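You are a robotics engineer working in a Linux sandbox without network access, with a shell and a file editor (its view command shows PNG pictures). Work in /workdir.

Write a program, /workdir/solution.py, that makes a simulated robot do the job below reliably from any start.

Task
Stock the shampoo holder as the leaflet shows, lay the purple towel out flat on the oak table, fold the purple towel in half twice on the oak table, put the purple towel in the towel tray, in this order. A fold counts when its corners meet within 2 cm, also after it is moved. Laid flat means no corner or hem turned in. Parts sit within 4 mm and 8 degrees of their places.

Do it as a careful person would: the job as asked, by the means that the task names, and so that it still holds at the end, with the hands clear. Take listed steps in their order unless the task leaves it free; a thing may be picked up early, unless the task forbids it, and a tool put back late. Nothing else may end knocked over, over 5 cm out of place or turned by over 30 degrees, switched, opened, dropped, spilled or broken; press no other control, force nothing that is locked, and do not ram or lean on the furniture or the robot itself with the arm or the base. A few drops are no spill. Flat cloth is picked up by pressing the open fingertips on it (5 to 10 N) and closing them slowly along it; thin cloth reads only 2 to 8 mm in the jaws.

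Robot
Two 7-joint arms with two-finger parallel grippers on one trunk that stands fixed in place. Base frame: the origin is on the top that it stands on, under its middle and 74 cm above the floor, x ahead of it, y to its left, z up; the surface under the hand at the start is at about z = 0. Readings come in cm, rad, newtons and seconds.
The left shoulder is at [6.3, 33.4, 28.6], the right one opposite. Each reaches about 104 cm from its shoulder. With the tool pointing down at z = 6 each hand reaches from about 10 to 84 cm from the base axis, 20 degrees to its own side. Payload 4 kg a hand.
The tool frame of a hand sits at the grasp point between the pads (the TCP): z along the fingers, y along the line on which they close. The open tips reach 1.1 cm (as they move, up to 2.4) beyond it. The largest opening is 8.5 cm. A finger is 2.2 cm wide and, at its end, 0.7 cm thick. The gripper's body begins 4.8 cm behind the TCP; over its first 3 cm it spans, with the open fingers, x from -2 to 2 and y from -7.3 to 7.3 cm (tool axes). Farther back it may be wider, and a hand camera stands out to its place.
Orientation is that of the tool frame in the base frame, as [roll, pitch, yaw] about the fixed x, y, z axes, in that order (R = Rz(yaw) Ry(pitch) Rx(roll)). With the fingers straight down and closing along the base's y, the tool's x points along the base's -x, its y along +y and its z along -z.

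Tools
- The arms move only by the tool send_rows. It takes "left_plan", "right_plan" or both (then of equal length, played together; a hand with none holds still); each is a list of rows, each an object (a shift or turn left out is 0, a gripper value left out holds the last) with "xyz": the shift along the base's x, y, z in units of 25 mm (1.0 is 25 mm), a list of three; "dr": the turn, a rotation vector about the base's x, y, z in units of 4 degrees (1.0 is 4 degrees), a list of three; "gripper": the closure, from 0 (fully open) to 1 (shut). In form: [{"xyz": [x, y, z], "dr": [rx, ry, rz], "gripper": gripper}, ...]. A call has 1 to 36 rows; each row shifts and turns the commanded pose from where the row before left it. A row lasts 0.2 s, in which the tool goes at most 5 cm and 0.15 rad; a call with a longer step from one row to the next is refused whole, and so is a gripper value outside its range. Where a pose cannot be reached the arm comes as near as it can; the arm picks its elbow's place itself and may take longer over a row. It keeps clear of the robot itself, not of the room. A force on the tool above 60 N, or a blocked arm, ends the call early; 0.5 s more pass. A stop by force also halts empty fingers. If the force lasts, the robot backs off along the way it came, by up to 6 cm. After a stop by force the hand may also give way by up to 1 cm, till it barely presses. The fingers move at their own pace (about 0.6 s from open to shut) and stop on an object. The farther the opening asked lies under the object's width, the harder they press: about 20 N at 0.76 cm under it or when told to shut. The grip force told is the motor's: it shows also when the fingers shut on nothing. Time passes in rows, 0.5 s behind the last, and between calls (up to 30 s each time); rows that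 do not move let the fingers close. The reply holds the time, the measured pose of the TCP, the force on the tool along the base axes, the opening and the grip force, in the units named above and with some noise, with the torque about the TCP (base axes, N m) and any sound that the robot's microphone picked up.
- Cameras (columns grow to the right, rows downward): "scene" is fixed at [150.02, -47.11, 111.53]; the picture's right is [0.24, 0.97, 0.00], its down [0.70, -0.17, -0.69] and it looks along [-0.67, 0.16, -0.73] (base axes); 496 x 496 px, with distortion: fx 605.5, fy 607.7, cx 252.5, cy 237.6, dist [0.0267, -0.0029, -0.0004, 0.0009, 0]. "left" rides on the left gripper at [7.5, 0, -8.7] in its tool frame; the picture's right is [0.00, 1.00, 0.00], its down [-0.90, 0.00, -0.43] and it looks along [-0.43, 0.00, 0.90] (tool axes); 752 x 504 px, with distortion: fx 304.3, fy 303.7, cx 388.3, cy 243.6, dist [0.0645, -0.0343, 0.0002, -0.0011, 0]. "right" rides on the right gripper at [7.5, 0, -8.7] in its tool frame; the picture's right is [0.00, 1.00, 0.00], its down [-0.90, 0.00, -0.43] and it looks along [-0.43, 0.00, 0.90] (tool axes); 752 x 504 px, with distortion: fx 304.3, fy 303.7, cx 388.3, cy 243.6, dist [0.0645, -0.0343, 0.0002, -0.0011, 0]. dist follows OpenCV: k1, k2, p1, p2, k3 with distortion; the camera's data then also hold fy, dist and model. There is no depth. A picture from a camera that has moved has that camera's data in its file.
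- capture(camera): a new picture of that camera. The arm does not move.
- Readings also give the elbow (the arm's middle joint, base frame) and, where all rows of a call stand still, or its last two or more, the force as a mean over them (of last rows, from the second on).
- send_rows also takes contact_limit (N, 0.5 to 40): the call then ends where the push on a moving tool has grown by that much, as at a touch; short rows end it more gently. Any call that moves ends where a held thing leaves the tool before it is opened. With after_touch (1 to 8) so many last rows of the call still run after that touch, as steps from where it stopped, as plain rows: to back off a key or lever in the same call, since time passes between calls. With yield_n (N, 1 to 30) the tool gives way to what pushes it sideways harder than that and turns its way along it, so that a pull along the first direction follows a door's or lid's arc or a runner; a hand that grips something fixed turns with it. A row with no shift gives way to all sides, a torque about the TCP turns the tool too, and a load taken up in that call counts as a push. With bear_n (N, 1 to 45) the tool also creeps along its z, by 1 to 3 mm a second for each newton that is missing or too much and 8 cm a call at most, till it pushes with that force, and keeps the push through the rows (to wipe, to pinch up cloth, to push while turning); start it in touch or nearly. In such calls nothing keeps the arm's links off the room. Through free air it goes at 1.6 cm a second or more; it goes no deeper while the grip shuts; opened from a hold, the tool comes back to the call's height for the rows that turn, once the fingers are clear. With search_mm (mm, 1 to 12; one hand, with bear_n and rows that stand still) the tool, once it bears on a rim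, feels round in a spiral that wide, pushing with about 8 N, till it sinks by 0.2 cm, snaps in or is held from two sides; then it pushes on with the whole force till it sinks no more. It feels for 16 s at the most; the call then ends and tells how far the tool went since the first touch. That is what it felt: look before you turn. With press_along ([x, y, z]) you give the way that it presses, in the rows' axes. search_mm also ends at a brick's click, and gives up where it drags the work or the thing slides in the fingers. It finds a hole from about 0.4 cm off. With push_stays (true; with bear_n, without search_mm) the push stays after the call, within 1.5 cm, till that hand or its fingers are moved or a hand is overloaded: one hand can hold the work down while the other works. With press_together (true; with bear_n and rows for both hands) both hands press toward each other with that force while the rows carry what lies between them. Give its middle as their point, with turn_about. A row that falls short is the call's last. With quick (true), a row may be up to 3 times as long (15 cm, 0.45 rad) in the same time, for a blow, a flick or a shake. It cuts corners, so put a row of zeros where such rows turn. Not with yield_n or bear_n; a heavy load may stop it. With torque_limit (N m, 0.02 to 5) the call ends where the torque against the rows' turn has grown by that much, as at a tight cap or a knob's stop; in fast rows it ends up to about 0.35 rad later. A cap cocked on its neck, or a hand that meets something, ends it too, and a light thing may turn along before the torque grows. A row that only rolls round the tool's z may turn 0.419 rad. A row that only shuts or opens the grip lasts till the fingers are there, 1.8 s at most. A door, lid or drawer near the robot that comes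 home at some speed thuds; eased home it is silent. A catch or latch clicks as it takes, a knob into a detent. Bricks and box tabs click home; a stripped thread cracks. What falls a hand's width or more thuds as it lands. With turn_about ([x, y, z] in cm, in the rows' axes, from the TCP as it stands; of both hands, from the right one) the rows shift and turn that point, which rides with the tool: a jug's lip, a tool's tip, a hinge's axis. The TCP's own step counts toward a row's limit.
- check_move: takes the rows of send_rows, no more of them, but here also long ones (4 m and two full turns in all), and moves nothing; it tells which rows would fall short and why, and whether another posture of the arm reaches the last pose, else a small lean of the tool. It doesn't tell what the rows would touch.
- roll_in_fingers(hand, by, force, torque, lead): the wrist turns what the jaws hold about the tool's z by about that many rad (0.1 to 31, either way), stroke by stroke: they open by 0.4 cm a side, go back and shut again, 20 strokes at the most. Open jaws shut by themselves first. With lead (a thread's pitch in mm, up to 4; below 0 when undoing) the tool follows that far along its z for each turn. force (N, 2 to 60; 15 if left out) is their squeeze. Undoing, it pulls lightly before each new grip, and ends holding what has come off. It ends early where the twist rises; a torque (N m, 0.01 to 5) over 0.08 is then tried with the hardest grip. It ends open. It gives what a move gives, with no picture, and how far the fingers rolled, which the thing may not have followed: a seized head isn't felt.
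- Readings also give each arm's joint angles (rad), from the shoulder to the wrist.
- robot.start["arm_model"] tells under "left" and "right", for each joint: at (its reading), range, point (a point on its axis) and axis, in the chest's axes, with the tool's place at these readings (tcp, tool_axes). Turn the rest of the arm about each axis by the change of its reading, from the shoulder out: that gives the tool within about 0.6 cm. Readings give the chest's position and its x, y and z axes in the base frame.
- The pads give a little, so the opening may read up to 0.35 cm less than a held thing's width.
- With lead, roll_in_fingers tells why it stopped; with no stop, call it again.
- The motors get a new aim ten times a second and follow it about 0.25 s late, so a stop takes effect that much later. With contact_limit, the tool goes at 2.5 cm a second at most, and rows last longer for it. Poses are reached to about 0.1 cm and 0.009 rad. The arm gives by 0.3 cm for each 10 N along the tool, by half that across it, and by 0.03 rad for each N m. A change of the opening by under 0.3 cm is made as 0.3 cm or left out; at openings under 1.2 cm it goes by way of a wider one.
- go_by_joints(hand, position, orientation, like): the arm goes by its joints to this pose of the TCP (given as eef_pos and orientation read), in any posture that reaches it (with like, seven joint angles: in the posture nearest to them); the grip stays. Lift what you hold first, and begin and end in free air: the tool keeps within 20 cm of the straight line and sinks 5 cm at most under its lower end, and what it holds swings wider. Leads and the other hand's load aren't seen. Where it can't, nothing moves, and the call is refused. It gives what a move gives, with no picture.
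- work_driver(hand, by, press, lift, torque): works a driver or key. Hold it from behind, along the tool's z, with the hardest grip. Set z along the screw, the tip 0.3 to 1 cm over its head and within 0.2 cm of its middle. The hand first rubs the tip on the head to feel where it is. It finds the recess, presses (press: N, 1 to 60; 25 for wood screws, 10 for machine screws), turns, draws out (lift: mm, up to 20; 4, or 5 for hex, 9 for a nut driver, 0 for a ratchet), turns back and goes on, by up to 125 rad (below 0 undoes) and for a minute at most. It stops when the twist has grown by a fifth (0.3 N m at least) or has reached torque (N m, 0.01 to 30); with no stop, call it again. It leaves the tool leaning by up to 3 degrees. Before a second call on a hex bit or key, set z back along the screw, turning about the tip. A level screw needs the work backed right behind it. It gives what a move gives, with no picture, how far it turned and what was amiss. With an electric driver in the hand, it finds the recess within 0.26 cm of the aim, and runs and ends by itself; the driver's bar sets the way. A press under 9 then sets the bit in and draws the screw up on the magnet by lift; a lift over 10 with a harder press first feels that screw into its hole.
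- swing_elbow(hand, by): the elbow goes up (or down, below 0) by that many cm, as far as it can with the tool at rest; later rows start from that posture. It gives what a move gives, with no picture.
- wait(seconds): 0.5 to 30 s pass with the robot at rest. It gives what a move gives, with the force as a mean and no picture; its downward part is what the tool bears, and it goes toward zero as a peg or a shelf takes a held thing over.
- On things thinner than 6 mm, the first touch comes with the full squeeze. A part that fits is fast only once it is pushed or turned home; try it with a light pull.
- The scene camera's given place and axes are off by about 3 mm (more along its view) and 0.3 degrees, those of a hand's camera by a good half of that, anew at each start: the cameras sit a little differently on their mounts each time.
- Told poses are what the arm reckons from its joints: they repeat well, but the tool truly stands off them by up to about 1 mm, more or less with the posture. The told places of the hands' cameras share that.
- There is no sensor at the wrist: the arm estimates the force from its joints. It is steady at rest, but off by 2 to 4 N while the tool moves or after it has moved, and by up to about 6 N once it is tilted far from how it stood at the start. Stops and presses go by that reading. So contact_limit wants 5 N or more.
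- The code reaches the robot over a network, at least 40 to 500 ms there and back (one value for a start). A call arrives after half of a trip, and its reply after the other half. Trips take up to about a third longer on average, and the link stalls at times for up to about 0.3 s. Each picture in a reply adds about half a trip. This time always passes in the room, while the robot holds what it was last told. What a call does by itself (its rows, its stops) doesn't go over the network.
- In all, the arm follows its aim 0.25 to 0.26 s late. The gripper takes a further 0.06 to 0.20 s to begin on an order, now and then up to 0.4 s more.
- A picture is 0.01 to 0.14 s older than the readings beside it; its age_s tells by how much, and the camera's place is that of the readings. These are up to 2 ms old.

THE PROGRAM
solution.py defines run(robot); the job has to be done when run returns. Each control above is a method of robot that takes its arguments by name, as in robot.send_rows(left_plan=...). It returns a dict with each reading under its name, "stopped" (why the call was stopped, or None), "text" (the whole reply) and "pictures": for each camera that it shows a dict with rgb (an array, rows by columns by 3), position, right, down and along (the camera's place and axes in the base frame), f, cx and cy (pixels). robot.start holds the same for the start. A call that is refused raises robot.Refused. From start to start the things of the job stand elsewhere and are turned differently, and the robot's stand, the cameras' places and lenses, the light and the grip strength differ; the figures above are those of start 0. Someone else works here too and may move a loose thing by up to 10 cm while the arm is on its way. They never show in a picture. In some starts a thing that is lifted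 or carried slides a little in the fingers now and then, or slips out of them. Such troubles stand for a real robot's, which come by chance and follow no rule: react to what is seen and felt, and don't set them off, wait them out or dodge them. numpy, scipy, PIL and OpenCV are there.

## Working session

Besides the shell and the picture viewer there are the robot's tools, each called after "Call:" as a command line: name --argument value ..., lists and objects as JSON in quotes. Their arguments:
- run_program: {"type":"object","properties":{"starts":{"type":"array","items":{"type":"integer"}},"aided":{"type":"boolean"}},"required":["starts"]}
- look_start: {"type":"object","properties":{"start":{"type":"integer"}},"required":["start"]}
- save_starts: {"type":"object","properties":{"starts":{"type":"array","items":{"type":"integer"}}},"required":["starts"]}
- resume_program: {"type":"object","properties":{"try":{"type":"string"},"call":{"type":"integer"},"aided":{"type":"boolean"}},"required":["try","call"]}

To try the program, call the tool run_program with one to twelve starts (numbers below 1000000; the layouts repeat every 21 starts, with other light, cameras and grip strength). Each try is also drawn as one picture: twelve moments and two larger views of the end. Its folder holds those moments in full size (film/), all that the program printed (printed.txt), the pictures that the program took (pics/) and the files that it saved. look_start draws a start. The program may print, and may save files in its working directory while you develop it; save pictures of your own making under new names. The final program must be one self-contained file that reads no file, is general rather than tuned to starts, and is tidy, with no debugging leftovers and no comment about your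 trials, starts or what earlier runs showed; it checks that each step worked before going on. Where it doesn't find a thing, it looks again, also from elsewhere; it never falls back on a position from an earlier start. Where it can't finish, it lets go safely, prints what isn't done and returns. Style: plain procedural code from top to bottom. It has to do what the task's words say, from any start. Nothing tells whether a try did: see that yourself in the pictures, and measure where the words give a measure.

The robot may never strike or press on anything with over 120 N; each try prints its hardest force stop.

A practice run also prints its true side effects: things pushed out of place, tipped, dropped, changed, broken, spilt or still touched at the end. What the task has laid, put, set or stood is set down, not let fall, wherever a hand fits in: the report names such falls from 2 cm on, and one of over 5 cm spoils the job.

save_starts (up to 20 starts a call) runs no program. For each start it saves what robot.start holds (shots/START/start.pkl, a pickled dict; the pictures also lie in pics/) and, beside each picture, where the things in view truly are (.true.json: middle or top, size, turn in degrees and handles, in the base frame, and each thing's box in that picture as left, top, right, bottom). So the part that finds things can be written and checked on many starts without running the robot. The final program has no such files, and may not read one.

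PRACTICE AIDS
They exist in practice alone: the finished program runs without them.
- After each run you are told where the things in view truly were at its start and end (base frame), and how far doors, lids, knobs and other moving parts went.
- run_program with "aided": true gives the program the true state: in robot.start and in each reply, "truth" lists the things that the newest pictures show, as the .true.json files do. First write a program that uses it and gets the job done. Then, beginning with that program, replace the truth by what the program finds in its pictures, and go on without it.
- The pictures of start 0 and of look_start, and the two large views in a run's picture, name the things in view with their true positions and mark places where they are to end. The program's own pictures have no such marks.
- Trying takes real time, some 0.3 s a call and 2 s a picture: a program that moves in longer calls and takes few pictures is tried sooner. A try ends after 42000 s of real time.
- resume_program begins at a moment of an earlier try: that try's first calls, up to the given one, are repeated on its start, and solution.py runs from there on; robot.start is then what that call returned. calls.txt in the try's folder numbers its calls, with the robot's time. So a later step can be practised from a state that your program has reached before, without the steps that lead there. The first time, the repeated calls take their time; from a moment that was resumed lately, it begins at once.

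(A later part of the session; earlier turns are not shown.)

Call:
run_program --starts '[1,2,6,8,9,10,11,12,13,15,19,22]' --aided true

```text
start 1: the program ran to its end; ended at 841 s after 400 calls; force stops 0; side effects: none; picture: runs/029_start1/film.png
truly, at the start (base frame, cm): shampoo holder middle [50.1, -29.2, 1.5], turned -70.0 degrees; small shampoo bottle middle [71.2, -28.0, 5.8], turned 10.0 degrees; small rinse bottle middle [64.3, -33.6, 5.8], turned 174.0 degrees; scalp tonic bottle middle [46.9, -13.5, 5.8], turned 113.0 degrees; small mask tub middle [64.9, -45.0, 2.1], turned -85.0 degrees; scalp brush middle [76.7, -3.6, 2.4], turned -68.0 degrees; purple towel middle [64.3, 11.5, 2.1], its own corners [[67.2, 12.3, 0.3], [72.4, 5.2, 2.8], [70.3, 4.5, 4.1], [46.3, 11.0, 0.7]], 31% lying open; oak table top [49.8, 9.0, 0.0], turned 90.0 degrees; towel tray top [68.0, 45.5, 0.5], turned 90.0 degrees; shampoo holder leaflet middle [27.8, -25.0, 13.3], turned 94.0 degrees; towel tray middle [68.0, 45.5, 1.1], turned 90.0 degrees
truly, at the end (base frame, cm): shampoo holder middle [50.1, -29.2, 1.5], turned -70.0 degrees; small shampoo bottle middle [71.2, -28.0, 5.8], turned 10.0 degrees; small rinse bottle middle [64.3, -33.6, 5.8], turned 174.0 degrees; scalp tonic bottle middle [46.9, -13.5, 5.8], turned 113.0 degrees; small mask tub middle [64.9, -45.0, 2.1], turned -85.0 degrees; scalp brush middle [76.7, -3.6, 2.4], turned -68.0 degrees; purple towel middle [32.0, 38.6, 1.3], its own corners [[36.2, 25.8, 0.3], [35.3, 26.2, 1.0], [34.2, 27.6, 1.6], [35.8, 29.3, 2.4]], 28% lying open; oak table top [49.8, 9.0, 0.0], turned 90.0 degrees; towel tray top [68.0, 45.5, 0.5], turned 90.0 degrees; shampoo holder leaflet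 middle [27.8, -25.0, 13.3], turned 94.0 degrees

start 2: the program ran to its end; ended at 827 s after 377 calls; force stops 0; side effects: none; picture: runs/029_start2/film.png
truly, at the start (base frame, cm): shampoo holder middle [57.8, -24.8, 1.5], turned -141.0 degrees; small shampoo bottle middle [62.6, -3.7, 5.8], turned 175.0 degrees; small rinse bottle middle [73.7, -34.7, 5.8], turned -20.0 degrees; scalp tonic bottle middle [49.6, 1.6, 5.8], turned -165.0 degrees; small mask tub middle [75.1, -11.6, 2.1], turned 146.0 degrees; scalp brush middle [75.5, -25.8, 2.4], turned 100.0 degrees; purple towel middle [59.7, 17.1, 2.2], its own corners [[63.6, 16.7, 0.3], [65.7, 8.3, 2.5], [63.6, 8.0, 3.9], [42.9, 22.4, 0.7]], 29% lying open; oak table top [49.8, 19.0, 0.0], turned 90.0 degrees; towel tray top [68.0, 55.5, 0.5], turned 90.0 degrees; shampoo holder leaflet middle [33.6, -8.6, 13.3], turned 92.0 degrees; towel tray middle [68.0, 55.5, 1.1], turned 90.0 degrees
truly, at the end (base frame, cm): shampoo holder middle [57.8, -24.8, 1.5], turned -141.0 degrees; small shampoo bottle middle [62.6, -3.7, 5.8], turned 175.0 degrees; small rinse bottle middle [73.7, -34.7, 5.8], turned -20.0 degrees; scalp tonic bottle middle [49.6, 1.6, 5.8], turned -165.0 degrees; small mask tub middle [75.1, -11.6, 2.1], turned 146.0 degrees; scalp brush middle [75.5, -25.8, 2.4], turned 100.0 degrees; purple towel middle [33.8, 39.9, 1.8], its own corners [[29.4, 31.0, 3.2], [30.4, 31.0, 4.2], [28.2, 32.2, 2.2], [30.0, 31.4, 2.3]], 23% lying open; oak table top [49.8, 19.0, 0.0], turned 90.0 degrees; towel tray top [68.0, 55.5, 0.5], turned 90.0 degrees; towel tray middle [68.0, 55.5, 1.1], turned 90.0 degrees; shampoo holder leaflet middle [34.3, -8.4, 13.3], turned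 90.0 degrees

start 6: the program ran to its end; ended at 834 s after 401 calls; force stops 0; side effects: none; picture: runs/029_start6/film.png
truly, at the start (base frame, cm): shampoo holder middle [56.6, -16.7, 1.5], turned -129.0 degrees; small shampoo bottle middle [83.9, -24.4, 5.8], turned 129.0 degrees; small rinse bottle middle [46.7, -34.1, 5.8], turned -75.0 degrees; scalp tonic bottle middle [76.5, -29.5, 5.8], turned -37.0 degrees; small mask tub middle [62.8, -33.1, 2.1], turned -77.0 degrees; scalp brush middle [74.3, -39.1, 2.4], turned -149.0 degrees; purple towel middle [66.2, 6.5, 2.1], its own corners [[69.6, 7.5, 0.3], [74.8, 0.0, 3.2], [72.4, -1.0, 4.5], [49.1, 8.1, 0.7]], 29% lying open; oak table top [49.8, 4.0, 0.0], turned 90.0 degrees; towel tray top [68.0, 40.5, 0.5], turned 90.0 degrees; shampoo holder leaflet middle [31.5, -19.6, 13.3], turned 90.0 degrees
truly, at the end (base frame, cm): shampoo holder middle [56.6, -16.7, 1.5], turned -129.0 degrees; small shampoo bottle middle [83.9, -24.4, 5.8], turned 129.0 degrees; small rinse bottle middle [46.7, -34.1, 5.8], turned -75.0 degrees; scalp tonic bottle middle [76.5, -29.5, 5.8], turned -37.0 degrees; small mask tub middle [62.8, -33.1, 2.1], turned -77.0 degrees; scalp brush middle [74.3, -39.1, 2.4], turned -149.0 degrees; purple towel middle [30.1, 35.8, 0.5], its own corners [[15.7, 55.2, 0.6], [42.2, 57.7, 0.4], [40.4, 14.6, 0.9], [16.8, 20.4, 2.4]], 89% lying open; oak table top [49.8, 4.0, 0.0], turned 90.0 degrees; towel tray top [68.0, 40.5, 0.5], turned 90.0 degrees; shampoo holder leaflet middle [31.5, -19.6, 13.3], turned 90.0 degrees

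start 8: the program ran to its end; ended at 802 s after 390 calls; force stops 0; side effects: none; picture: runs/029_start8/film.png
truly, at the start (base frame, cm): shampoo holder middle [49.6, -29.7, 1.5], turned -79.0 degrees; small shampoo bottle middle [80.9, -43.6, 5.8], turned 7.0 degrees; small rinse bottle middle [75.0, -50.2, 5.8], turned -126.0 degrees; scalp tonic bottle middle [66.7, -37.0, 5.8], turned 169.0 degrees; small mask tub middle [74.8, -21.6, 2.1], turned -6.0 degrees; scalp brush middle [65.1, -24.4, 2.4], turned 51.0 degrees; purple towel middle [61.4, 1.9, 2.1], its own corners [[64.5, 2.7, 0.3], [70.1, -4.0, 2.2], [68.1, -4.8, 5.0], [44.0, -0.8, 0.8]], 31% lying open; oak table top [49.8, 4.0, 0.0], turned 90.0 degrees; towel tray top [68.0, 40.5, 0.5], turned 90.0 degrees; shampoo holder leaflet middle [26.6, -28.5, 13.3], turned 90.0 degrees
truly, at the end (base frame, cm): shampoo holder middle [49.6, -29.7, 1.5], turned -79.0 degrees; small shampoo bottle middle [80.9, -43.6, 5.8], turned 7.0 degrees; small rinse bottle middle [75.0, -50.2, 5.8], turned -126.0 degrees; scalp tonic bottle middle [66.7, -37.0, 5.8], turned 169.0 degrees; small mask tub middle [74.8, -21.6, 2.1], turned -6.0 degrees; scalp brush middle [65.1, -24.4, 2.4], turned 51.0 degrees; purple towel middle [28.9, 44.8, 1.6], its own corners [[39.8, 37.4, 0.3], [27.1, 27.0, 0.3], [32.7, 59.8, 0.3], [27.5, 54.4, 0.3]], 32% lying open; oak table top [49.8, 4.0, 0.0], turned 90.0 degrees; towel tray top [68.0, 40.5, 0.5], turned 90.0 degrees; shampoo holder leaflet middle [26.6, -28.5, 13.3], turned 90.0 degrees; towel tray middle [68.0, 40.5, 1.1], turned 90.0 degrees

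start 9: the program ran to its end; ended at 869 s after 333 calls; force stops 0; side effects: none; picture: runs/029_start9/film.png
truly, at the start (base frame, cm): shampoo holder middle [55.1, -7.7, 1.5], turned -173.0 degrees; small shampoo bottle middle [80.9, -20.1, 5.8], turned 145.0 degrees; small rinse bottle middle [68.6, -23.3, 5.8], turned 115.0 degrees; scalp tonic bottle middle [64.9, -34.2, 5.8], turned 108.0 degrees; small mask tub middle [68.9, -1.9, 2.1], turned -178.0 degrees; scalp brush middle [77.1, -29.9, 2.4], turned 63.0 degrees; purple towel middle [61.9, 10.1, 2.0], its own corners [[65.4, 10.2, 0.3], [67.9, 2.0, 2.8], [66.5, 2.3, 4.6], [45.0, 14.5, 0.8]], 31% lying open; oak table top [49.8, 14.0, 0.0], turned 90.0 degrees; towel tray top [68.0, 50.5, 0.5], turned 90.0 degrees; shampoo holder leaflet middle [27.1, -6.5, 13.3], turned 90.0 degrees
truly, at the end (base frame, cm): shampoo holder middle [55.1, -7.7, 1.5], turned -173.0 degrees; small shampoo bottle middle [80.9, -20.1, 5.8], turned 145.0 degrees; small rinse bottle middle [68.6, -23.3, 5.8], turned 115.0 degrees; scalp tonic bottle middle [64.9, -34.2, 5.8], turned 108.0 degrees; small mask tub middle [68.9, -1.9, 2.1], turned -178.0 degrees; scalp brush middle [77.1, -29.9, 2.4], turned 63.0 degrees; purple towel middle [29.4, 44.0, 0.5], its own corners [[27.1, 62.6, 0.3], [37.8, 67.6, 0.3], [44.3, 24.3, 0.3], [18.1, 21.0, 0.3]], 85% lying open; oak table top [49.8, 14.0, 0.0], turned 90.0 degrees; towel tray top [68.0, 50.5, 0.5], turned 90.0 degrees; shampoo holder leaflet middle [27.1, -6.5, 13.3], turned 90.0 degrees

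start 10: the program ran to its end; ended at 811 s after 379 calls; force stops 0; side effects: none; picture: runs/029_start10/film.png
truly, at the start (base frame, cm): shampoo holder middle [50.8, -27.5, 1.5], turned 178.0 degrees; small shampoo bottle middle [71.0, -54.4, 5.8], turned 102.0 degrees; small rinse bottle middle [71.0, -37.8, 5.8], turned -63.0 degrees; scalp tonic bottle middle [85.0, -29.6, 5.8], turned -78.0 degrees; small mask tub middle [63.1, -14.8, 2.1], turned -160.0 degrees; scalp brush middle [70.9, -27.8, 2.4], turned -139.0 degrees; purple towel middle [64.5, 3.7, 2.1], its own corners [[68.3, 3.8, 0.3], [71.1, -4.7, 3.2], [68.5, -5.1, 4.4], [47.8, 8.6, 0.7]], 29% lying open; oak table top [49.8, -1.0, 0.0], turned 90.0 degrees; towel tray top [68.0, 35.5, 0.5], turned 90.0 degrees
truly, at the end (base frame, cm): shampoo holder middle [50.8, -27.5, 1.5], turned 178.0 degrees; small shampoo bottle middle [71.0, -54.4, 5.8], turned 102.0 degrees; small rinse bottle middle [71.0, -37.8, 5.8], turned -63.0 degrees; scalp tonic bottle middle [85.0, -29.6, 5.8], turned -78.0 degrees; small mask tub middle [63.1, -14.8, 2.1], turned -160.0 degrees; scalp brush middle [70.9, -27.8, 2.4], turned -139.0 degrees; purple towel middle [33.0, 30.5, 0.6], its own corners [[44.8, 14.3, 0.3], [25.5, 15.9, 0.3], [23.6, 52.5, 0.3], [47.7, 50.1, 0.6]], 84% lying open; oak table top [49.8, -1.0, 0.0], turned 90.0 degrees; towel tray top [68.0, 35.5, 0.5], turned 90.0 degrees; towel tray middle [68.0, 35.5, 1.1], turned 90.0 degrees; shampoo holder leaflet middle [29.1, -20.1, 13.3], turned 91.0 degrees

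start 11: the program ran to its end; ended at 804 s after 345 calls; force stops 0; side effects: none; picture: runs/029_start11/film.png
truly, at the start (base frame, cm): shampoo holder middle [59.5, -30.3, 1.5], turned -149.0 degrees; small shampoo bottle middle [66.3, -5.4, 5.8], turned -154.0 degrees; small rinse bottle middle [53.6, -2.2, 5.8], turned 33.0 degrees; scalp tonic bottle middle [77.1, -24.8, 5.8], turned -65.0 degrees; small mask tub middle [76.9, -13.8, 2.1], turned -24.0 degrees; scalp brush middle [78.8, -37.5, 2.4], turned 57.0 degrees; purple towel middle [60.2, 8.9, 2.1], its own corners [[63.6, 9.1, 0.3], [66.8, 1.3, 3.3], [64.2, 0.2, 4.4], [43.1, 13.9, 0.8]], 30% lying open; oak table top [49.8, 9.0, 0.0], turned 90.0 degrees; towel tray top [68.0, 45.5, 0.5], turned 90.0 degrees; shampoo holder leaflet middle [26.8, -11.4, 13.3], turned 93.0 degrees
truly, at the end (base frame, cm): shampoo holder middle [59.5, -30.3, 1.5], turned -149.0 degrees; small shampoo bottle middle [66.3, -5.4, 5.8], turned -154.0 degrees; small rinse bottle middle [53.6, -2.2, 5.8], turned 33.0 degrees; scalp tonic bottle middle [77.1, -24.8, 5.8], turned -65.0 degrees; small mask tub middle [76.9, -13.8, 2.1], turned -24.0 degrees; scalp brush middle [78.8, -37.5, 2.4], turned 57.0 degrees; purple towel middle [25.8, 38.6, 0.7], its own corners [[36.8, 44.1, 0.3], [18.6, 62.5, 0.6], [43.1, 32.1, 0.6], [27.6, 14.4, 0.3]], 63% lying open; oak table top [49.8, 9.0, 0.0], turned 90.0 degrees; towel tray top [68.0, 45.5, 0.5], turned 90.0 degrees; shampoo holder leaflet middle [26.8, -11.4, 13.3], turned 93.0 degrees

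start 12: the program ran to its end; ended at 806 s after 381 calls; force stops 0; side effects: none; picture: runs/029_start12/film.png
truly, at the start (base frame, cm): shampoo holder middle [49.7, -35.6, 1.5], turned -96.0 degrees; small shampoo bottle middle [50.4, -16.1, 5.8], turned -6.0 degrees; small rinse bottle middle [67.3, -37.8, 5.8], turned -93.0 degrees; scalp tonic bottle middle [86.1, -24.5, 5.8], turned 149.0 degrees; small mask tub middle [67.5, -27.4, 2.1], turned 160.0 degrees; scalp brush middle [62.9, -52.2, 2.4], turned -82.0 degrees; purple towel middle [61.7, -3.5, 2.1], its own corners [[64.2, -1.7, 0.3], [71.9, -8.1, 1.2], [70.1, -8.3, 4.8], [45.5, -8.7, 0.7]], 29% lying open; oak table top [49.7, -1.0, 0.0], turned 90.0 degrees; towel tray top [68.0, 35.5, 0.5], turned 90.0 degrees; shampoo holder leaflet middle [28.3, -25.3, 13.3], turned 96.0 degrees; towel tray middle [68.0, 35.5, 1.1], turned 90.0 degrees
truly, at the end (base frame, cm): shampoo holder middle [49.7, -35.6, 1.5], turned -96.0 degrees; small shampoo bottle middle [50.4, -16.1, 5.8], turned -6.0 degrees; small rinse bottle middle [67.3, -37.8, 5.8], turned -93.0 degrees; scalp tonic bottle middle [86.1, -24.5, 5.8], turned 149.0 degrees; small mask tub middle [67.5, -27.4, 2.1], turned 160.0 degrees; scalp brush middle [62.9, -52.2, 2.4], turned -82.0 degrees; purple towel middle [38.1, 32.1, 1.1], its own corners [[43.8, 54.3, 2.5], [27.9, 50.3, 0.3], [32.1, 20.8, 1.3], [30.1, 14.9, 0.3]], 45% lying open; oak table top [49.7, -1.0, 0.0], turned 90.0 degrees; towel tray top [68.0, 35.5, 0.5], turned 90.0 degrees; towel tray middle [68.0, 35.5, 1.1], turned 90.0 degrees; shampoo holder leaflet middle [28.3, -25.3, 13.3], turned 96.0 degrees

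start 13: the program ran to its end; ended at 827 s after 362 calls; force stops 0; side effects: none; picture: runs/029_start13/film.png
truly, at the start (base frame, cm): shampoo holder middle [51.8, -18.1, 1.5], turned -31.0 degrees; small shampoo bottle middle [74.7, -21.3, 5.8], turned 55.0 degrees; small rinse bottle middle [65.0, -33.8, 5.8], turned 133.0 degrees; scalp tonic bottle middle [58.0, -1.1, 5.8], turned -32.0 degrees; small mask tub middle [67.5, -46.5, 2.1], turned -95.0 degrees; scalp brush middle [70.4, -10.6, 2.4], turned 153.0 degrees; purple towel middle [61.2, 14.9, 2.1], its own corners [[64.0, 16.3, 0.3], [70.8, 10.0, 1.8], [69.2, 9.5, 4.8], [44.6, 10.6, 0.7]], 30% lying open; oak table top [49.8, 9.0, 0.0], turned 90.0 degrees; towel tray top [68.0, 45.5, 0.5], turned 90.0 degrees; shampoo holder leaflet middle [26.7, -9.9, 13.3], turned 97.0 degrees
truly, at the end (base frame, cm): shampoo holder middle [51.8, -18.1, 1.5], turned -31.0 degrees; small shampoo bottle middle [74.7, -21.3, 5.8], turned 55.0 degrees; small rinse bottle middle [65.0, -33.8, 5.8], turned 133.0 degrees; scalp tonic bottle middle [58.0, -1.1, 5.8], turned -32.0 degrees; small mask tub middle [67.5, -46.5, 2.1], turned -95.0 degrees; scalp brush middle [70.4, -10.6, 2.4], turned 153.0 degrees; purple towel middle [25.1, 36.0, 0.6], its own corners [[23.0, 10.5, 0.7], [43.1, 27.5, 0.9], [19.3, 62.1, 1.5], [35.6, 43.5, 0.8]], 67% lying open; oak table top [49.8, 9.0, 0.0], turned 90.0 degrees; towel tray top [68.0, 45.5, 0.5], turned 90.0 degrees; shampoo holder leaflet middle [26.7, -9.9, 13.3], turned 97.0 degrees

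start 15: the program ran to its end; ended at 837 s after 353 calls; force stops 0; side effects: none; picture: runs/029_start15/film.png
truly, at the start (base frame, cm): shampoo holder middle [58.6, -35.8, 1.5], turned 5.0 degrees; small shampoo bottle middle [86.5, -22.2, 5.8], turned 2.0 degrees; small rinse bottle middle [71.3, -47.3, 5.8], turned -13.0 degrees; scalp tonic bottle middle [76.7, -30.5, 5.8], turned -22.0 degrees; small mask tub middle [75.8, -40.0, 2.1], turned 119.0 degrees; scalp brush middle [57.3, -15.6, 2.4], turned 60.0 degrees; purple towel middle [69.7, 7.9, 2.2], its own corners [[72.3, 7.9, 0.3], [76.9, -0.3, 2.6], [75.2, 0.3, 5.2], [52.4, 9.2, 0.8]], 31% lying open; oak table top [54.8, 4.0, 0.0], turned 90.0 degrees; towel tray top [73.0, 40.5, 0.5], turned 90.0 degrees; shampoo holder leaflet middle [33.2, -15.1, 13.3], turned 91.0 degrees
truly, at the end (base frame, cm): shampoo holder middle [58.6, -35.8, 1.5], turned 5.0 degrees; small shampoo bottle middle [86.5, -22.2, 5.8], turned 2.0 degrees; small rinse bottle middle [71.3, -47.3, 5.8], turned -13.0 degrees; scalp tonic bottle middle [76.7, -30.5, 5.8], turned -22.0 degrees; small mask tub middle [75.8, -40.0, 2.1], turned 119.0 degrees; scalp brush middle [57.3, -15.6, 2.4], turned 60.0 degrees; purple towel middle [35.0, 36.3, 0.3], its own corners [[23.2, 58.8, 0.3], [49.5, 57.2, 0.3], [47.3, 14.0, 0.8], [22.7, 15.9, 0.3]], 100% lying open; oak table top [54.8, 4.0, 0.0], turned 90.0 degrees; towel tray top [73.0, 40.5, 0.5], turned 90.0 degrees; shampoo holder leaflet middle [33.2, -15.1, 13.3], turned 91.0 degrees; towel tray middle [73.0, 40.5, 1.1], turned 90.0 degrees

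start 19: the program ran to its end; ended at 801 s after 395 calls; force stops 0; side effects: none; picture: runs/029_start19/film.png
truly, at the start (base frame, cm): shampoo holder middle [60.0, -21.3, 1.5], turned 177.0 degrees; small shampoo bottle middle [76.0, -16.2, 5.8], turned -100.0 degrees; small rinse bottle middle [74.4, -27.1, 5.8], turned 44.0 degrees; scalp tonic bottle middle [67.9, 0.2, 5.8], turned 43.0 degrees; small mask tub middle [69.7, -39.3, 2.1], turned 120.0 degrees; scalp brush middle [85.6, -22.8, 2.4], turned -139.0 degrees; purple towel middle [63.3, 19.8, 2.1], its own corners [[66.5, 21.6, 0.3], [73.1, 15.6, 2.9], [71.1, 14.3, 4.4], [46.1, 16.3, 0.8]], 29% lying open; oak table top [54.8, 14.0, 0.0], turned 90.0 degrees; towel tray top [73.0, 50.5, 0.5], turned 90.0 degrees
truly, at the end (base frame, cm): shampoo holder middle [60.0, -21.3, 1.5], turned 177.0 degrees; small shampoo bottle middle [76.0, -16.2, 5.8], turned -100.0 degrees; small rinse bottle middle [74.4, -27.1, 5.8], turned 44.0 degrees; scalp tonic bottle middle [67.9, 0.2, 5.8], turned 43.0 degrees; small mask tub middle [69.7, -39.3, 2.1], turned 120.0 degrees; scalp brush middle [85.6, -22.8, 2.4], turned -139.0 degrees; purple towel middle [34.7, 32.7, 1.4], its own corners [[28.1, 34.5, 3.3], [29.4, 31.5, 2.7], [29.6, 44.1, 0.3], [29.0, 45.3, 0.9]], 26% lying open; oak table top [54.8, 14.0, 0.0], turned 90.0 degrees; towel tray top [73.0, 50.5, 0.5], turned 90.0 degrees

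start 22: the program ran to its end; ended at 861 s after 351 calls; force stops 0; side effects: none; picture: runs/029_start22/film.png
truly, at the start (base frame, cm): shampoo holder middle [50.1, -29.2, 1.5], turned -70.0 degrees; small shampoo bottle middle [71.2, -28.0, 5.8], turned 10.0 degrees; small rinse bottle middle [64.3, -33.6, 5.8], turned 174.0 degrees; scalp tonic bottle middle [46.9, -13.5, 5.8], turned 113.0 degrees; small mask tub middle [64.9, -45.0, 2.1], turned -85.0 degrees; scalp brush middle [76.7, -3.6, 2.4], turned -68.0 degrees; purple towel middle [64.3, 11.5, 2.1], its own corners [[67.2, 12.3, 0.3], [72.4, 5.2, 2.8], [70.3, 4.5, 4.1], [46.3, 11.0, 0.7]], 31% lying open; oak table top [49.8, 9.0, 0.0], turned 90.0 degrees; towel tray top [68.0, 45.5, 0.5], turned 90.0 degrees; shampoo holder leaflet middle [27.8, -25.0, 13.3], turned 94.0 degrees
truly, at the end (base frame, cm): shampoo holder middle [50.1, -29.2, 1.5], turned -70.0 degrees; small shampoo bottle middle [71.2, -28.0, 5.8], turned 10.0 degrees; small rinse bottle middle [64.3, -33.6, 5.8], turned 174.0 degrees; scalp tonic bottle middle [46.9, -13.5, 5.8], turned 113.0 degrees; small mask tub middle [64.9, -45.0, 2.1], turned -85.0 degrees; scalp brush middle [76.7, -3.6, 2.4], turned -68.0 degrees; purple towel middle [26.5, 38.2, 1.0], its own corners [[18.8, 60.8, 0.3], [32.2, 52.5, 0.3], [13.4, 20.4, 0.8], [21.6, 17.4, 0.7]], 54% lying open; oak table top [49.8, 9.0, 0.0], turned 90.0 degrees; towel tray top [68.0, 45.5, 0.5], turned 90.0 degrees
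```

```bash
cd /workdir && for d in runs/029_*; do echo $d; grep -E "FOLD|CARRY|ODD|TROUBLE|Error" $d/log.txt | cut -c1-190; done
```

```text
runs/029_start1
[244] TROUBLE the right hand did not arrive
[343] FOLD 5.21 [0.84] ([-0.11, 0.58, -1.21], [-0.3, -0.82, -0.16], 1.9)
[370] CARRY [6.44, 0.59, 1.88, 0.3, -0.12, -0.6, 0.0] [0.92] ([-0.11, 0.58, -1.21], [-0.3, -0.82, -0.16], 1.9) ([0.14, 0.34, -1.9], [-0.79, -0.88, 0.01], 2.42) 2.1
[398] CARRY [7.77, 0.76, 1.02, 0.45, -0.12, -0.6, 2.5] [1.37] ([0.14, 0.34, -1.9], [-0.79, -0.88, 0.01], 2.42) ([0.34, 0.49, -3.21], [-0.68, -1.57, 0.01], 4.02) 2.0
[633] TROUBLE the towel is not where it was
[643] TROUBLE the towel is not where it was
[786] FOLD 5.54 [0.87] ([0.1, 0.38, -1.2], [-0.1, -0.81, -0.18], 1.71)
[814] CARRY [6.73, 0.73, 0.99, 0.45, -0.38, -0.6, 2.5] [1.32] ([0.1, 0.38, -1.2], [-0.1, -0.81, -0.18], 1.71) ([-0.17, -0.88, -2.35], [-0.41, -1.67, -0.78], 2.47) 2.5
[840] CARRY [6.73, 0.67, 1.05, 0.45, -0.26, -0.6, 0.0] [1.32] ([-0.17, -0.88, -2.35], [-0.41, -1.67, -0.78], 2.47) ([-0.19, -1.3, -3.32], [-0.97, -2.36, -1.18], 3.52) 2.4
runs/029_start10
[438] FOLD 5.92 [0.64] ([0.66, 1.22, -0.21], [0.28, -0.53, -0.57], 1.43)
[465] CARRY [7.27, 1.0, 1.1, 0.3, -0.23, -0.2, 2.5] [1.2] ([0.66, 1.22, -0.21], [0.28, -0.53, -0.57], 1.43) ([1.42, 1.07, -1.11], [0.31, -0.47, -0.13], 2.57) 2.1
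[493] CARRY [7.3, 0.97, 1.86, 0.3, -0.1, -0.2, 2.5] [1.0] ([1.42, 1.07, -1.11], [0.31, -0.47, -0.13], 2.57) ([-0.01, -0.2, -3.41], [1.9, 1.1, 1.79], 3.85) 1.9
runs/029_start11
[231] TROUBLE the towel is not where it was
[241] TROUBLE the towel is not where it was
[253] TROUBLE the towel is not where it was
[271] TROUBLE the right hand has no free way
runs/029_start12
[310] FOLD 5.41 [0.76] ([0.92, 0.87, -0.29], [-0.8, -1.3, -1.78], 1.8)
[345] CARRY [7.51, 0.9, 1.31, 0.45, -0.1, -0.6, 0.0] [1.09] ([0.92, 0.87, -0.29], [-0.8, -1.3, -1.78], 1.8) ([1.5, 0.99, -0.03], [-0.89, -0.93, -1.0], 1.75) 2.3
[368] TROUBLE a layer was left behind
[452] TROUBLE the towel is not in the fingers
[806] TROUBLE the towel is not where it was
runs/029_start13
[291] FOLD 5.28 [0.85] ([0.44, 0.43, -0.97], [-0.57, -0.47, -0.46], 1.41)
[319] CARRY [7.29, 0.64, 1.48, 0.45, -0.41, -0.6, 2.5] [1.24] ([0.44, 0.43, -0.97], [-0.57, -0.47, -0.46], 1.41) ([1.1, -5.31, -12.7], [-1.47, -0.23, -1.6], 13.8) 4.0
runs/029_start15
[573] FOLD 5.98 [0.76] ([0.32, 0.75, -0.87], [-0.89, -1.98, -1.12], 2.12)
[602] CARRY [7.14, 0.74, 1.77, 0.45, -0.2, -0.6, 0.0] [1.28] ([0.32, 0.75, -0.87], [-0.89, -1.98, -1.12], 2.12) ([0.0, -4.4, -9.2], [-0.4, -1.7, -0.6], 9.22) 5.0
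runs/029_start19
[378] FOLD 5.54 [0.9] ([0.4, 0.42, -0.83], [-0.03, -1.23, -1.95], 2.28)
[386] TROUBLE the left hand did not arrive
[752] FOLD 5.56 [0.82] ([0.49, 0.82, -0.91], [0.22, -0.46, -1.75], 2.42)
[777] CARRY [7.82, 0.8, 1.63, 0.45, -0.13, -0.2, 0.0] [1.29] ([0.49, 0.82, -0.91], [0.22, -0.46, -1.75], 2.42) ([1.11, 0.85, -1.09], [-0.13, -0.85, -1.87], 2.8) 2.3
[801] CARRY [8.25, 0.99, 1.17, 0.3, -0.08, -0.6, 0.0] [1.33] ([1.11, 0.85, -1.09], [-0.13, -0.85, -1.87], 2.8) ([1.15, -9.69, -12.58], [0.69, 0.76, -0.77], 13.81) 3.3
runs/029_start2
[337] FOLD 5.42 [0.64] ([0.2, 0.2, -0.5], [0.2, -0.4, -0.9], 1.3)
[394] CARRY [6.64, 0.84, 1.34, 0.45, -0.19, -0.6, 0.0] [1.2] ([0.2, 0.2, -0.5], [0.2, -0.4, -0.9], 1.3) ([3.64, 4.11, 3.91], [1.06, 0.15, 0.15], 4.11) 1.8
[668] TROUBLE the towel is not where it was
[769] FOLD 5.43 [0.76] ([1.46, 1.28, 1.15], [-1.23, -0.55, -1.97], 2.28)
[805] CARRY [7.95, 0.68, 0.83, 0.45, -0.33, -0.6, 2.5] [1.0] ([1.46, 1.28, 1.15], [-1.23, -0.55, -1.97], 2.28) ([1.98, 1.24, 0.96], [-1.75, -0.57, -1.24], 2.64) 2.0
[827] TROUBLE a layer was left behind
runs/029_start22
[792] TROUBLE the towel is not in the fingers
runs/029_start6
[295] FOLD 5.94 [0.8] ([0.79, -0.3, -1.2], [-1.8, -1.2, -0.7], 2.28)
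[322] CARRY [7.97, 0.98, 1.02, 0.45, -0.34, -0.2, 2.5] [1.2] ([0.79, -0.3, -1.2], [-1.8, -1.2, -0.7], 2.28) ([1.81, -0.64, -2.69], [-2.53, -1.53, -0.41], 4.96) 1.8
[632] FOLD 5.84 [0.64] ([1.18, 0.99, -0.31], [-1.02, -0.32, -0.49], 1.58)
[669] CARRY [7.42, 0.8, 1.09, 0.3, -0.42, -0.6, 2.5] [1.04] ([1.18, 0.99, -0.31], [-1.02, -0.32, -0.49], 1.58) ([3.68, 2.92, 1.23], [-1.76, -1.13, -0.29], 4.08) 2.1
runs/029_start8
[288] FOLD 5.07 [0.73] ([-0.2, 0.6, -1.1], [0.2, -0.1, 0.19], 1.73)
[315] CARRY [6.97, 0.76, 1.57, 0.45, -0.27, -0.6, 0.0] [1.32] ([-0.2, 0.6, -1.1], [0.2, -0.1, 0.19], 1.73) ([0.41, -9.0, -12.69], [-0.06, 0.41, 0.1], 13.1) 3.8
[709] FOLD 5.74 [1.0] ([0.6, 0.7, -0.78], [0.11, -0.09, -1.11], 1.84)
[737] CARRY [6.47, 0.66, 1.66, 0.45, -0.34, -0.2, 2.5] [1.27] ([0.6, 0.7, -0.78], [0.11, -0.09, -1.11], 1.84) ([0.71, 0.13, -4.0], [-0.0, -0.18, -0.25], 4.72) 2.1
runs/029_start9
[363] FOLD 5.23 [1.32] ([0.92, 1.04, -0.26], [0.25, -1.06, -1.09], 1.78)
[401] CARRY [6.33, 0.61, 1.13, 0.3, -0.16, -0.6, 2.5] [1.07] ([0.92, 1.04, -0.26], [0.25, -1.06, -1.09], 1.78) ([1.05, 0.51, -1.43], [0.86, -0.17, 0.42], 2.52) 2.2
[432] TROUBLE a layer was left behind
```

```bash
cd /workdir && python3 fa.py 027 | cut -c1-170; for f in exp/e{1,2,3,4,5,6,7,8,9,10,11}.py; do echo "## $f"; cat $f | cut -c1-200; done | head -190
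```

```text
027_start106 |dLLLd!dL!!d!|LLLL0122ddd!
   834 F2  -0.3 -0.4 max  2.5 along  -0.4   0.6  -1.9 side  -0.2  -0.4   0.1 z 2.9 ->2 0.57 >0.57
   872   C -0.3 -0.4 max  6.7 along  -3.3  -2.1  -5.9 side   2.2  -0.1   3.2 z 2.9 ->2 1.37 >1.06
   900   C -0.3 -0.4 max 10.0 along  -3.9  -2.9  -7.3 side   5.0   3.0   6.9 z 3.0 ->-1 1.41 >1.33
027_start107 |dLL!L!LdLL!!|L0!0123|ddLLLdLLd!!!
   670 F2  -0.3 0.0  max  1.2 along   0.6   0.5  -0.3 side  -1.0  -0.9  -0.6 z 2.7 ->2 1.01 >1.04
   709   C -0.3 0.0  max  3.0 along  -0.2   0.0  -1.7 side  -0.8  -2.9  -0.4 z 3.2 ->3 1.44 >1.22
027_start111 |dLL0123|ddLL0123|dddLLL0123
   282 F2  -0.3 -0.4 max  3.0 along  -0.3   1.1  -1.5 side   0.1  -0.9  -2.3 z 2.9 ->2 0.76 >0.69
   315   C -0.3 -0.4 max  4.4 along  -1.3  -0.7  -4.3 side  -0.7  -1.0   0.9 z 3.2 ->3 1.45 >1.2
   579 F2  -0.5 -0.4 max  2.7 along  -0.1   0.7  -1.9 side   0.1  -0.5  -1.1 z 3.1 ->2 0.55 >0.53
   612   C -0.5 -0.4 max  4.5 along  -2.1  -1.3  -4.4 side   2.0  -0.3   1.0 z 3.5 ->3 1.24 >0.99
   953 F2  -0.5 0.0  max  1.5 along   0.5   0.5  -0.2 side  -0.6  -1.2   0.1 z 2.7 ->2 1.13 >1.13
   987   C -0.5 0.0  max  3.8 along  -0.0   0.3  -1.5 side  -1.4  -3.4  -0.1 z 2.6 ->3 1.52 >1.24
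027_start113 |dL0123|ddLL0123|dLLLL01!23
   236 F2  -0.3 -0.4 max  2.2 along  -0.2   0.4  -0.7 side  -0.2   0.3  -1.6 z 2.1 ->2 1.05 >0.99
   270   C -0.3 -0.4 max  6.8 along  -4.1  -3.1  -5.3 side   4.2   3.2   4.3 z 2.8 ->3 1.29 >1.2
   522 F2  -0.5 0.0  max  1.2 along   0.2   0.4  -0.5 side  -0.7  -0.8   0.0 z 2.6 ->2 0.99 >0.87
   557   C -0.5 0.0  max  2.4 along   0.6   1.4  -0.1 side  -0.1  -1.9  -0.3 z 3.7 ->3 1.35 >1.17
   915 F2  -0.4 -0.4 max  4.6 along   0.2  -0.6  -4.1 side   0.2  -2.0  -1.6 z 2.6 ->2 0.48 !the towel slipped >0.27
   951   C -0.4 -0.4 max  4.4 along   1.9   0.7  -2.5 side   2.3  -0.0   2.4 z 3.0 ->3 1.77 >1.35
027_start114 |ddLdLL0123|dddddL!!LL0!0!!
   411 F2  -0.5 0.0  max  2.5 along   0.6   1.0  -0.5 side  -0.4  -1.1  -2.4 z 3.1 ->2 0.63 >0.48
   444   C -0.5 0.0  max  4.6 along  -1.8  -1.5  -3.9 side   1.1   0.0   2.4 z 2.7 ->3 1.37 >1.11
027_start115 |dL!LLLddLdL!|L0123|dd!!!!!!!!!!
   632 F2  -0.3 -0.4 max  1.6 along   0.8   1.1   0.5 side  -0.4  -0.6  -1.5 z 2.4 ->2 0.65 >0.65
   666   C -0.3 -0.4 max  2.8 along   1.2   1.4  -0.8 side   0.7  -0.7   1.0 z 2.4 ->3 1.01 >0.94
027_start116 |dL0123|ddLL0123|dddddLddddL!
   229 F2  -0.3 -0.4 max  1.8 along   0.2   1.4   0.3 side  -0.4  -1.1  -0.9 z 2.6 ->2 0.84 >0.76
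   263   C -0.3 -0.4 max  4.3 along  -3.3  -1.6  -3.3 side   2.8  -0.1   1.5 z 3.0 ->3 1.12 >1.0
   514 F2  -0.5 0.0  max  2.8 along   0.3   2.4   0.3 side  -0.8  -1.5  -1.3 z 2.9 ->2 0.72 >0.6
   549   C -0.5 0.0  max  4.5 along   1.8   4.0   1.7 side  -0.2  -2.1   0.2 z 4.1 ->3 1.63 >1.15
027_start117 |dLLL012dddL!|!L0123|ddLLL0123
   354 F2  -0.5 0.0  max  1.2 along   0.4   0.8  -0.4 side  -1.0  -0.6  -0.4 z 2.8 ->2 1.32 >1.23
   390   C -0.5 0.0  max  3.1 along   0.2   1.2  -0.4 side   0.7  -0.3   2.3 z 2.8 ->-1 1.56 >1.41
   702 F2  -0.3 -0.4 max  1.6 along   0.2   0.4  -0.8 side  -1.6  -0.9  -0.8 z 2.1 ->2 1.28 >1.23
   736   C -0.3 -0.4 max  2.7 along  -0.4   0.1  -2.1 side  -0.6  -1.4   0.1 z 2.5 ->3 1.65 >1.43
  1052 F2  -0.3 0.0  max  1.7 along   0.6   0.9  -0.2 side   0.9   0.4  -0.6 z 2.4 ->2 1.32 >1.41
  1089   C -0.3 0.0  max  5.2 along  -1.9  -1.2  -4.2 side   2.8   1.2   3.1 z 2.0 ->3 1.52 >1.41
027_start118 |dLL0123|ddLL0123|ddL!dLdLL01!
   310 F2  -0.5 0.0  max  2.2 along   0.3   1.6  -0.1 side  -0.8  -1.5  -2.1 z 2.3 ->2 0.96 >0.72
   348   C -0.5 0.0  max  2.8 along  -0.9   0.5  -1.6 side   0.6  -1.5   0.4 z 2.8 ->3 2.07 >1.44
   620 F2  -0.5 -0.4 max  1.3 along  -0.0   0.6  -0.3 side  -0.1  -0.7   0.2 z 2.5 ->2 1.05 >0.96
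   658   C -0.5 -0.4 max  3.6 along   2.5   3.4   2.0 side   1.1  -1.2   1.8 z 3.2 ->3 1.77 >1.53
027_start120 |dLLL0123|ddLLL01!12dd!|dddLL0123
   319 F2  -0.5 -0.4 max  1.3 along   0.6   1.2   0.0 side  -0.9  -0.4   0.0 z 3.0 ->2 0.65 >0.5
   357   C -0.5 -0.4 max  3.5 along  -1.8  -1.0  -3.2 side  -1.6  -0.2  -1.4 z 2.8 ->3 1.3 >1.01
   634 ??  -0.4 0.0 1->1 0.32 !the towel is not in the fing >0.32
   656 F2  -0.4 0.0  max  3.8 along   1.0   0.8  -2.3 side   0.3  -0.9  -1.6 z 3.2 ->2 0.65 >0.36
   689   C -0.4 0.0  max  6.1 along  -0.4  -0.3  -4.8 side   1.6  -0.9   3.2 z 2.4 ->-1 1.58 >1.44
  1017 F2  -0.3 0.0  max  1.2 along   0.5   0.7  -0.3 side  -0.6  -0.9  -1.1 z 2.1 ->2 1.08 >1.08
  1050   C -0.3 0.0  max  4.0 along  -2.2  -1.9  -3.7 side  -0.2  -2.3  -1.5 z 2.3 ->3 1.48 >1.22
027_start122 |dL!!!!!!!!!!|!!!!!!!!!!!!|!!!!!!!!!!!!

027_start124 |dLL0!012dddd!|L!!!!!!!!!!!|!!!!!!!!!!!!
   310 F2  -0.5 0.0  max  1.5 along   0.6   1.3  -0.2 side  -0.4  -0.1  -0.3 z 2.7 ->2 0.8 >0.68
   351   C -0.5 0.0  max  6.5 along  -2.9  -1.7  -4.2 side  -3.1  -2.9  -4.9 z 2.7 ->-1 1.03 >0.95
## exp/e1.py
def run(robot):
    init(robot); T=G['T']; print(robot.start.get('truth'))
    print([a for a in dir(robot) if not a.startswith('_')])
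    show('start')
    H=np.array(T['shampoo holder']['centre']); W=np.array(T['purple towel']['centre'])
    r=go('right',[H[0]+5,H[1],25],np.pi); show('a'); print(r['text'])
    cap('right'); show('cap')
    go('right',[H[0]-7.5,H[1],16],np.pi,-0.445); show('b'); cap('right')
    go('right',[H[0]+2,H[1],30],np.pi,0.5); show('c'); cap('right')
    go('right',[H[0]+10,H[1]-5,25],np.pi,-0.445); show('d'); cap('right')
    go('right',[H[0],H[1]-25,35],np.pi); show('e')
    go('left',[W[0]-5,W[1],25],np.pi,-0.445); show('f'); cap('left')
    go('left',[W[0]+2,W[1],12],np.pi); show('g'); cap('left')
    cap('scene')
    print(robot.check_move(left_plan=[{'xyz':[30,0,0]}]))
## exp/e2.py
def run(robot):
    init(robot); T=G['T']
    C=np.array(T['purple towel']['own_corners']); W=np.array(T['purple towel']['centre'])
    go('right',[50,-50,35],np.pi/2)
    d=W[:2]-C[3,:2]; d/=np.linalg.norm(d)
    xy=C[3,:2]+d*3
    pinch('left',xy,np.arctan2(d[1],d[0])+np.pi/2,4.0)
    cap('left')
    move({'left':([xy[0],xy[1],10],None)},step=2); show('up','left'); cap('left'); cap('scene')
    move({'left':([60,12,35],None)},step=3); show('up','left'); cap('scene')
    move({'left':([60,12,55],None)},step=3); show('up','left'); cap('scene')
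    go('right',[60,-15,35],np.pi/2,1.0); show('r','right'); cap('right'); cap('left')
    take(robot.wait(seconds=2)); show('w'); cap('scene')
## exp/e3.py
def run(robot):
    init(robot); T=G['T']; y0=T['oak table']['top'][1]
    C=np.array(T['purple towel']['own_corners']); W=np.array(T['purple towel']['centre'])
    go('right',[50,-45,35],np.pi/2)
    d=W[:2]-C[3,:2]; d/=np.linalg.norm(d)
    xy=C[3,:2]+d*2.5
    pinch('left',xy,np.arctan2(d[1],d[0])+np.pi/2,4.0)
    a=np.array([44,y0+48,52.]); b=np.array([44,y0+4,3.5])
    path({'left':[([xy[0],xy[1],12],None),([xy[0]+5,xy[1],35],down(np.pi/2)),([xy[0],xy[1]+5,52],lean('left',xy,np.pi/2,0.5)),(a,lean('left',a,np.pi/2,0.5))]}); show('hang','left'); cap('scene')
    go('left',[44,y0+40,40],np.pi,step=2); cap('scene')
    path({'left':[([44,y0+15,12],None),(b,None)]},step=2); show('laid','left'); cap('scene')
    grip('left',0.4); move({'left':(b+[0,0,15],None)}); 
    go('left',[40,y0+26,30],np.pi,-0.445); cap('left')
## exp/e4.py
def run(robot):
    init(robot); C=own()
    go('left',[45,45,20],np.pi)
    d=unit([-0.6,-0.8])
    scoop('right',C[2,:2],d)
    d=unit([-0.45,-0.9]); 
    scoop('left',C[1,:2],d); own()
    L,R=pos('left'),pos('right')
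    path({'left':[(L+[0,0,15],None),([40,46,36],None)],'right':[(R+[0,0,15],None),([40,16,36],None)]}); show('up'); own()
    for h in HANDS: go(h,pos(h),facing(h,pos(h),[1,0]))
    for k in range(8):
        move({'right':(pos('right')+[0,-2,0],None)},step=1); show('st'); C=own()
        if G['s']['right_force'][1]-G['s']['left_force'][1]>8: break
    cap('left'); cap('right')
## exp/e5.py
def run(robot):
    init(robot); C=own()
    L,R=pos('left'),pos('right')
    path({'left':[([42,44,36],None)],'right':[([42,7,36],None)]}); show('up'); own()
    path({'left':[([42,44,36],None)],'right':[([42,7,36],None)]}); show('up'); own()
    path({'left':[([30,46,36],None)],'right':[([30,9,36],None)]}); show('up'); own()
    path({'left':[([22,47,36],None),([26,47,26],None),([48,47,6],None),([51,47,3.3],None)],'right':[([22,10,36],None),([26,10,26],None),([48,10,6],None),([51,10,3.3],None)]},step=2); show('laid'); own
    grip(HANDS,G_of(4)); show('open'); own()
    path({h:[(pos(h)+[0,0,20],None)] for h in HANDS}); own()
    go('right',[50,-20,30],np.pi); go('left',[38,28,30],np.pi,-0.445); cap('left')
## exp/e6.py
def run(robot):
    init(robot); C=own()
    go('left',[45,50,20],np.pi)
    d=unit([-1,1]); nip({'right':(C[2,:2],d)},w=5,out=0)
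    p=pos('right'); path({'right':[(p+[0,0,2],None),(p+[1,-5.5,2],None),(p+[1,-5.5,0.7],None)]},step=1); show('pull','right')
    grip('right',G_of(5)); move({'right':(pos('right')+[0,0,10],None)}); C=own(); print('BASE',G['s']['clock'])
    for kw in [dict(w=4,out=0.5,n=4),dict(w=3,out=0.5,n=4),dict(w=2.5,out=0.7,n=3),dict(w=4,out=0.5,n=1),dict(w=3,out=0.5,n=4,roll=0.12),dict(w=3,out=0.5,n=4,roll=0.3),dict(w=4,out=1.5,n=4,anchor=0),d
        print(kw,G['s']['clock'])
        e=unit(C[3,:2]-C[0,:2]); d=np.array([-e[1],e[0]])
        nip({'left':(C[0,:2]+e*1.8,d),'right':(C[3,:2]-e*1.8,d,np.arctan2(d[1],d[0])-np.pi/2)},**kw)
        P={h:pos(h) for h in HANDS}; C1=tc(); print('   moved',np.round(C1-C,1).tolist())
        path({h:[(P[h]+[*(d*1),6],None)] for h in HANDS}); C1=tc(); show('up')
        print('   rel',np.round(C1[0]-pos('left'),1),np.round(C1[3]-pos('right'),1)); cap('left'); cap('right')
        path({h:[(P[h]+[0,0,0.5],None)] for h in HANDS}); grip(HANDS,G_of(6)); path({h:[(P[h]+[0,0,6],None)] for h in HANDS}); C=tc(); print('   after',C.tolist())
## exp/e7.py
def run(robot):
    init(robot); C=own()
    e=unit(C[3,:2]-C[0,:2]); d=np.array([-e[1],e[0]])
    nip({'left':(C[0,:2]+e*1.8,d),'right':(C[3,:2]-e*1.8,d,np.arctan2(d[1],d[0])-np.pi/2)},w=3,out=0.5,n=3)
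    P={h:pos(h) for h in HANDS}; tgt={'left':C[1,:2]+e*1.8-d*1.5,'right':C[2,:2]-e*1.8-d*1.5}
    path({h:fold_path(P[h],unit(tgt[h]-P[h][:2]),np.linalg.norm(tgt[h]-P[h][:2]),9,1.0) for h in HANDS},step=2); show('laid'); print(gaps(tc())); cap('scene'); cap('left')
    grip(HANDS,G_of(5)); print(gaps(tc())); cap('left')
    path({h:[(pos(h)+[0,0,8],None)] for h in HANDS}); C=own(); print(gaps(C)); cap('left'); cap('right'); print('F1 done',G['s']['clock'])
    go('right',[50,-15,25],np.pi)
    a=(C[0,:2]+C[1,:2])/2; b=(C[2,:2]+C[3,:2])/2; e=unit(b-a)
    a=a-d*6.2; b=b-d*6.2
    nip({'left':(a,e)},w=4.5,out=0.7,n=4,ztip=0.2); cap('left')
    P=pos('left'); t=b-e*2.5
    path({'left':fold_path(P,unit(t-P[:2]),np.linalg.norm(t-P[:2]),15,2.0,14)},step=2); show('laid','left'); print(gaps(tc())); cap('scene'); cap('left')
    grip('left',G_of(6)); print(gaps(tc()))
    path({'left':[(pos('left')+[0,0,8],None)]}); C=own(); print(gaps(C)); cap('left')
    go('left',[44,18,15],np.pi,-0.2); cap('left')
## exp/e8.py
def run(robot):
    init(robot); C=own(); import random
    mode='fold' if G['s'].get('clock') else 'open'
    take(robot.wait(seconds=0.5))
    go('right',[50,-30,30],np.pi)
    if mode=='fold': e,d=np.array([45.0,23.9]),unit([0,-1])
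    else: e,d=np.array([44.6,2.0]),unit([0,1])
    print(mode)
    nip({'left':(e,d)},w=6,out=1.0,n=4,ztip=0.7); cap('left'); print(gaps(tc()))
    P=pos('left'); psi=heading(rot('left'))
    path({'left':[(P+[*(d*2),5],None),(P+[*(d*9),16],None),(P+[*(d*14),27],None)]},step=2); show('hang','left'); print(gaps(tc())); cap('scene')
    turn=wrap(0-np.arctan2(d[1],d[0]))
    go('left',[76,35.2,27],psi+turn,step=2); print(gaps(tc())); cap('scene')
    path({'left':[([76,35.2,22],None),([72,35.2,16],None),([64,35.2,7],None),([61,35.2,4.2],None)]},step=1.5); show('laid','left'); print(gaps(tc())); cap('left')
    grip('left',G_of(6)); print(gaps(tc()))
    path({'left':[(pos('left')+[0,0,10],None)]}); C=own(); print(gaps(C)); cap('left')
## exp/e9.py
def run(robot):
    init(robot); C=own(); mode=MODE
    take(robot.wait(seconds=0.5))
    go('right',[50,-30,30],np.pi)
    print(mode)
    if mode=='Y':
        e,d=np.array([45.3,1.6]),unit([0,1])
        nip({'left':(e,d)},w=5.5,out=1.0,n=4,ztip=0.5); cap('left'); print(gaps(tc()))
        P=pos('left'); psi=heading(rot('left'))
        path({'left':[(P+[*(d*2),5],None),(P+[*(d*9),16],None),(P+[*(d*14),22],None)]},step=2); show('hang','left'); print(gaps(tc())); cap('scene')
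        go('left',[76,35.2,25],psi-np.pi/2,step=2); print(gaps(tc()))
        path({'left':[([77,35.2,21],None),([73,35.2,17],None),([65,35.2,9],None),([61.5,35.2,4.8],None)]},step=1.5); show('laid','left'); print(gaps(tc())); cap('left')
    if mode=='V':
        e,d=np.array([51.6,8.5]),unit([-1,0])
        nip({'left':(e,d)},w=5.5,out=1.0,n=4,ztip=0.5); cap('left'); print(gaps(tc()))
        P=pos('left'); psi=heading(rot('left'))
        path({'left':[(P+[*(d*1),5],None),(P+[*(d*4),16],None)]},step=2); show('hang','left'); print(gaps(tc())); cap('scene')
        go('left',[65.5,35.2,19],psi-np.pi/2,step=2); print(gaps(tc()))
        path({'left':[([65.5,38,12],None),([65.5,35,8],None),([65.5,32.5,4.8],None)]},step=1.5); show('laid','left'); print(gaps(tc())); cap('left')
    if mode=='W':
        e,d=np.array([49.3,10.5]),unit([-1,0])
        nip({'left':(e,d)},w=8.4,out=0.0,n=6,ztip=0.8,anchor=0); cap('left'); print(gaps(tc()))
        P=pos('left'); psi=heading(rot('left'))
        path({'left':[(P+[0,0,14],None)]},step=2); show('hang','left'); print(gaps(tc())); cap('scene')
        go('left',[67.5,35.2,18],psi-np.pi/2,step=2); print(gaps(tc()))
        path({'left':[([67.5,35.2,4.5],None)]},step=1.5); show('laid','left'); print(gaps(tc())); cap('left')
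    grip('left',G_of(6 if mode!='W' else 8.5)); print(gaps(tc()))
    path({'left':[(pos('left')+[0,0,10],None)]}); C=own(); print(gaps(C)); cap('left')
## exp/e10.py
def run(robot):
    init(robot); C=tc(); mode=MODE
    take(robot.wait(seconds=0.5))
    go('right',[50,-30,30],np.pi)
    print(mode)
    e,d=np.array([46.5,1.6]),unit([0,1])
    psi=clamp('left',e,d,w=mode[0],out=1.0,zo=mode[1],r0=mode[2],r1=mode[3]); cap('left'); print(gaps(tc()))
    P=pos('left')
    path({'left':[(P+[*(d*2),5],down(psi)),(P+[*(d*9),16],None),(P+[*(d*14),22],None)]},step=2); show('hang','left'); print(gaps(tc())); cap('scene')
    go('left',[60,35.2,26],psi+np.pi/2,step=2); print(gaps(tc()))
    R=lean('left',[80,35,0],psi+np.pi/2,0.3)
    path({'left':[([58,35.2,22],None),([61,35.2,18],None),([72,35.2,10],R),([77,35.2,4.8],None)]},step=1.5); show('laid','left'); print(gaps(tc())); cap('left')
    grip('left',G_of(6)); print(gaps(tc()))
    path({'left':[(pos('left')+[-3,0,10],None)]}); C=own(); print(gaps(C)); cap('left')
## exp/e11.py
def run(robot):
    init(robot); C=tc(); mode=MODE
    take(robot.wait(seconds=0.5))
    go('right',[50,-30,30],np.pi)
    print(mode)
    e,d=np.array([51.6,mode[4]]),unit([-1,0])
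    psi=clamp('left',e,d,w=mode[0],out=0.7,zo=mode[1],r0=mode[2],r1=mode[3]); cap('left'); print(gaps(tc()))
    P=pos('left')
    path({'left':[(P+[0,0,14],down(psi))]},step=2); show('hang','left'); print(gaps(tc())); cap('scene')
    X=69.6-12.5+mode[4]-1.5
    go('left',[X,35.2,18],psi-np.pi/2,step=2); print(gaps(tc()))
    path({'left':[([X,38,14],None),([X,37,9],None),([X,33.5,4.8],None)]},step=1.5); show('laid','left'); print(gaps(tc())); cap('left')
    grip('left',G_of(7.5)); print(gaps(tc()))
    path({'left':[(pos('left')+[0,0,10],None)]}); C=own(); print(gaps(C)); cap('left')
```

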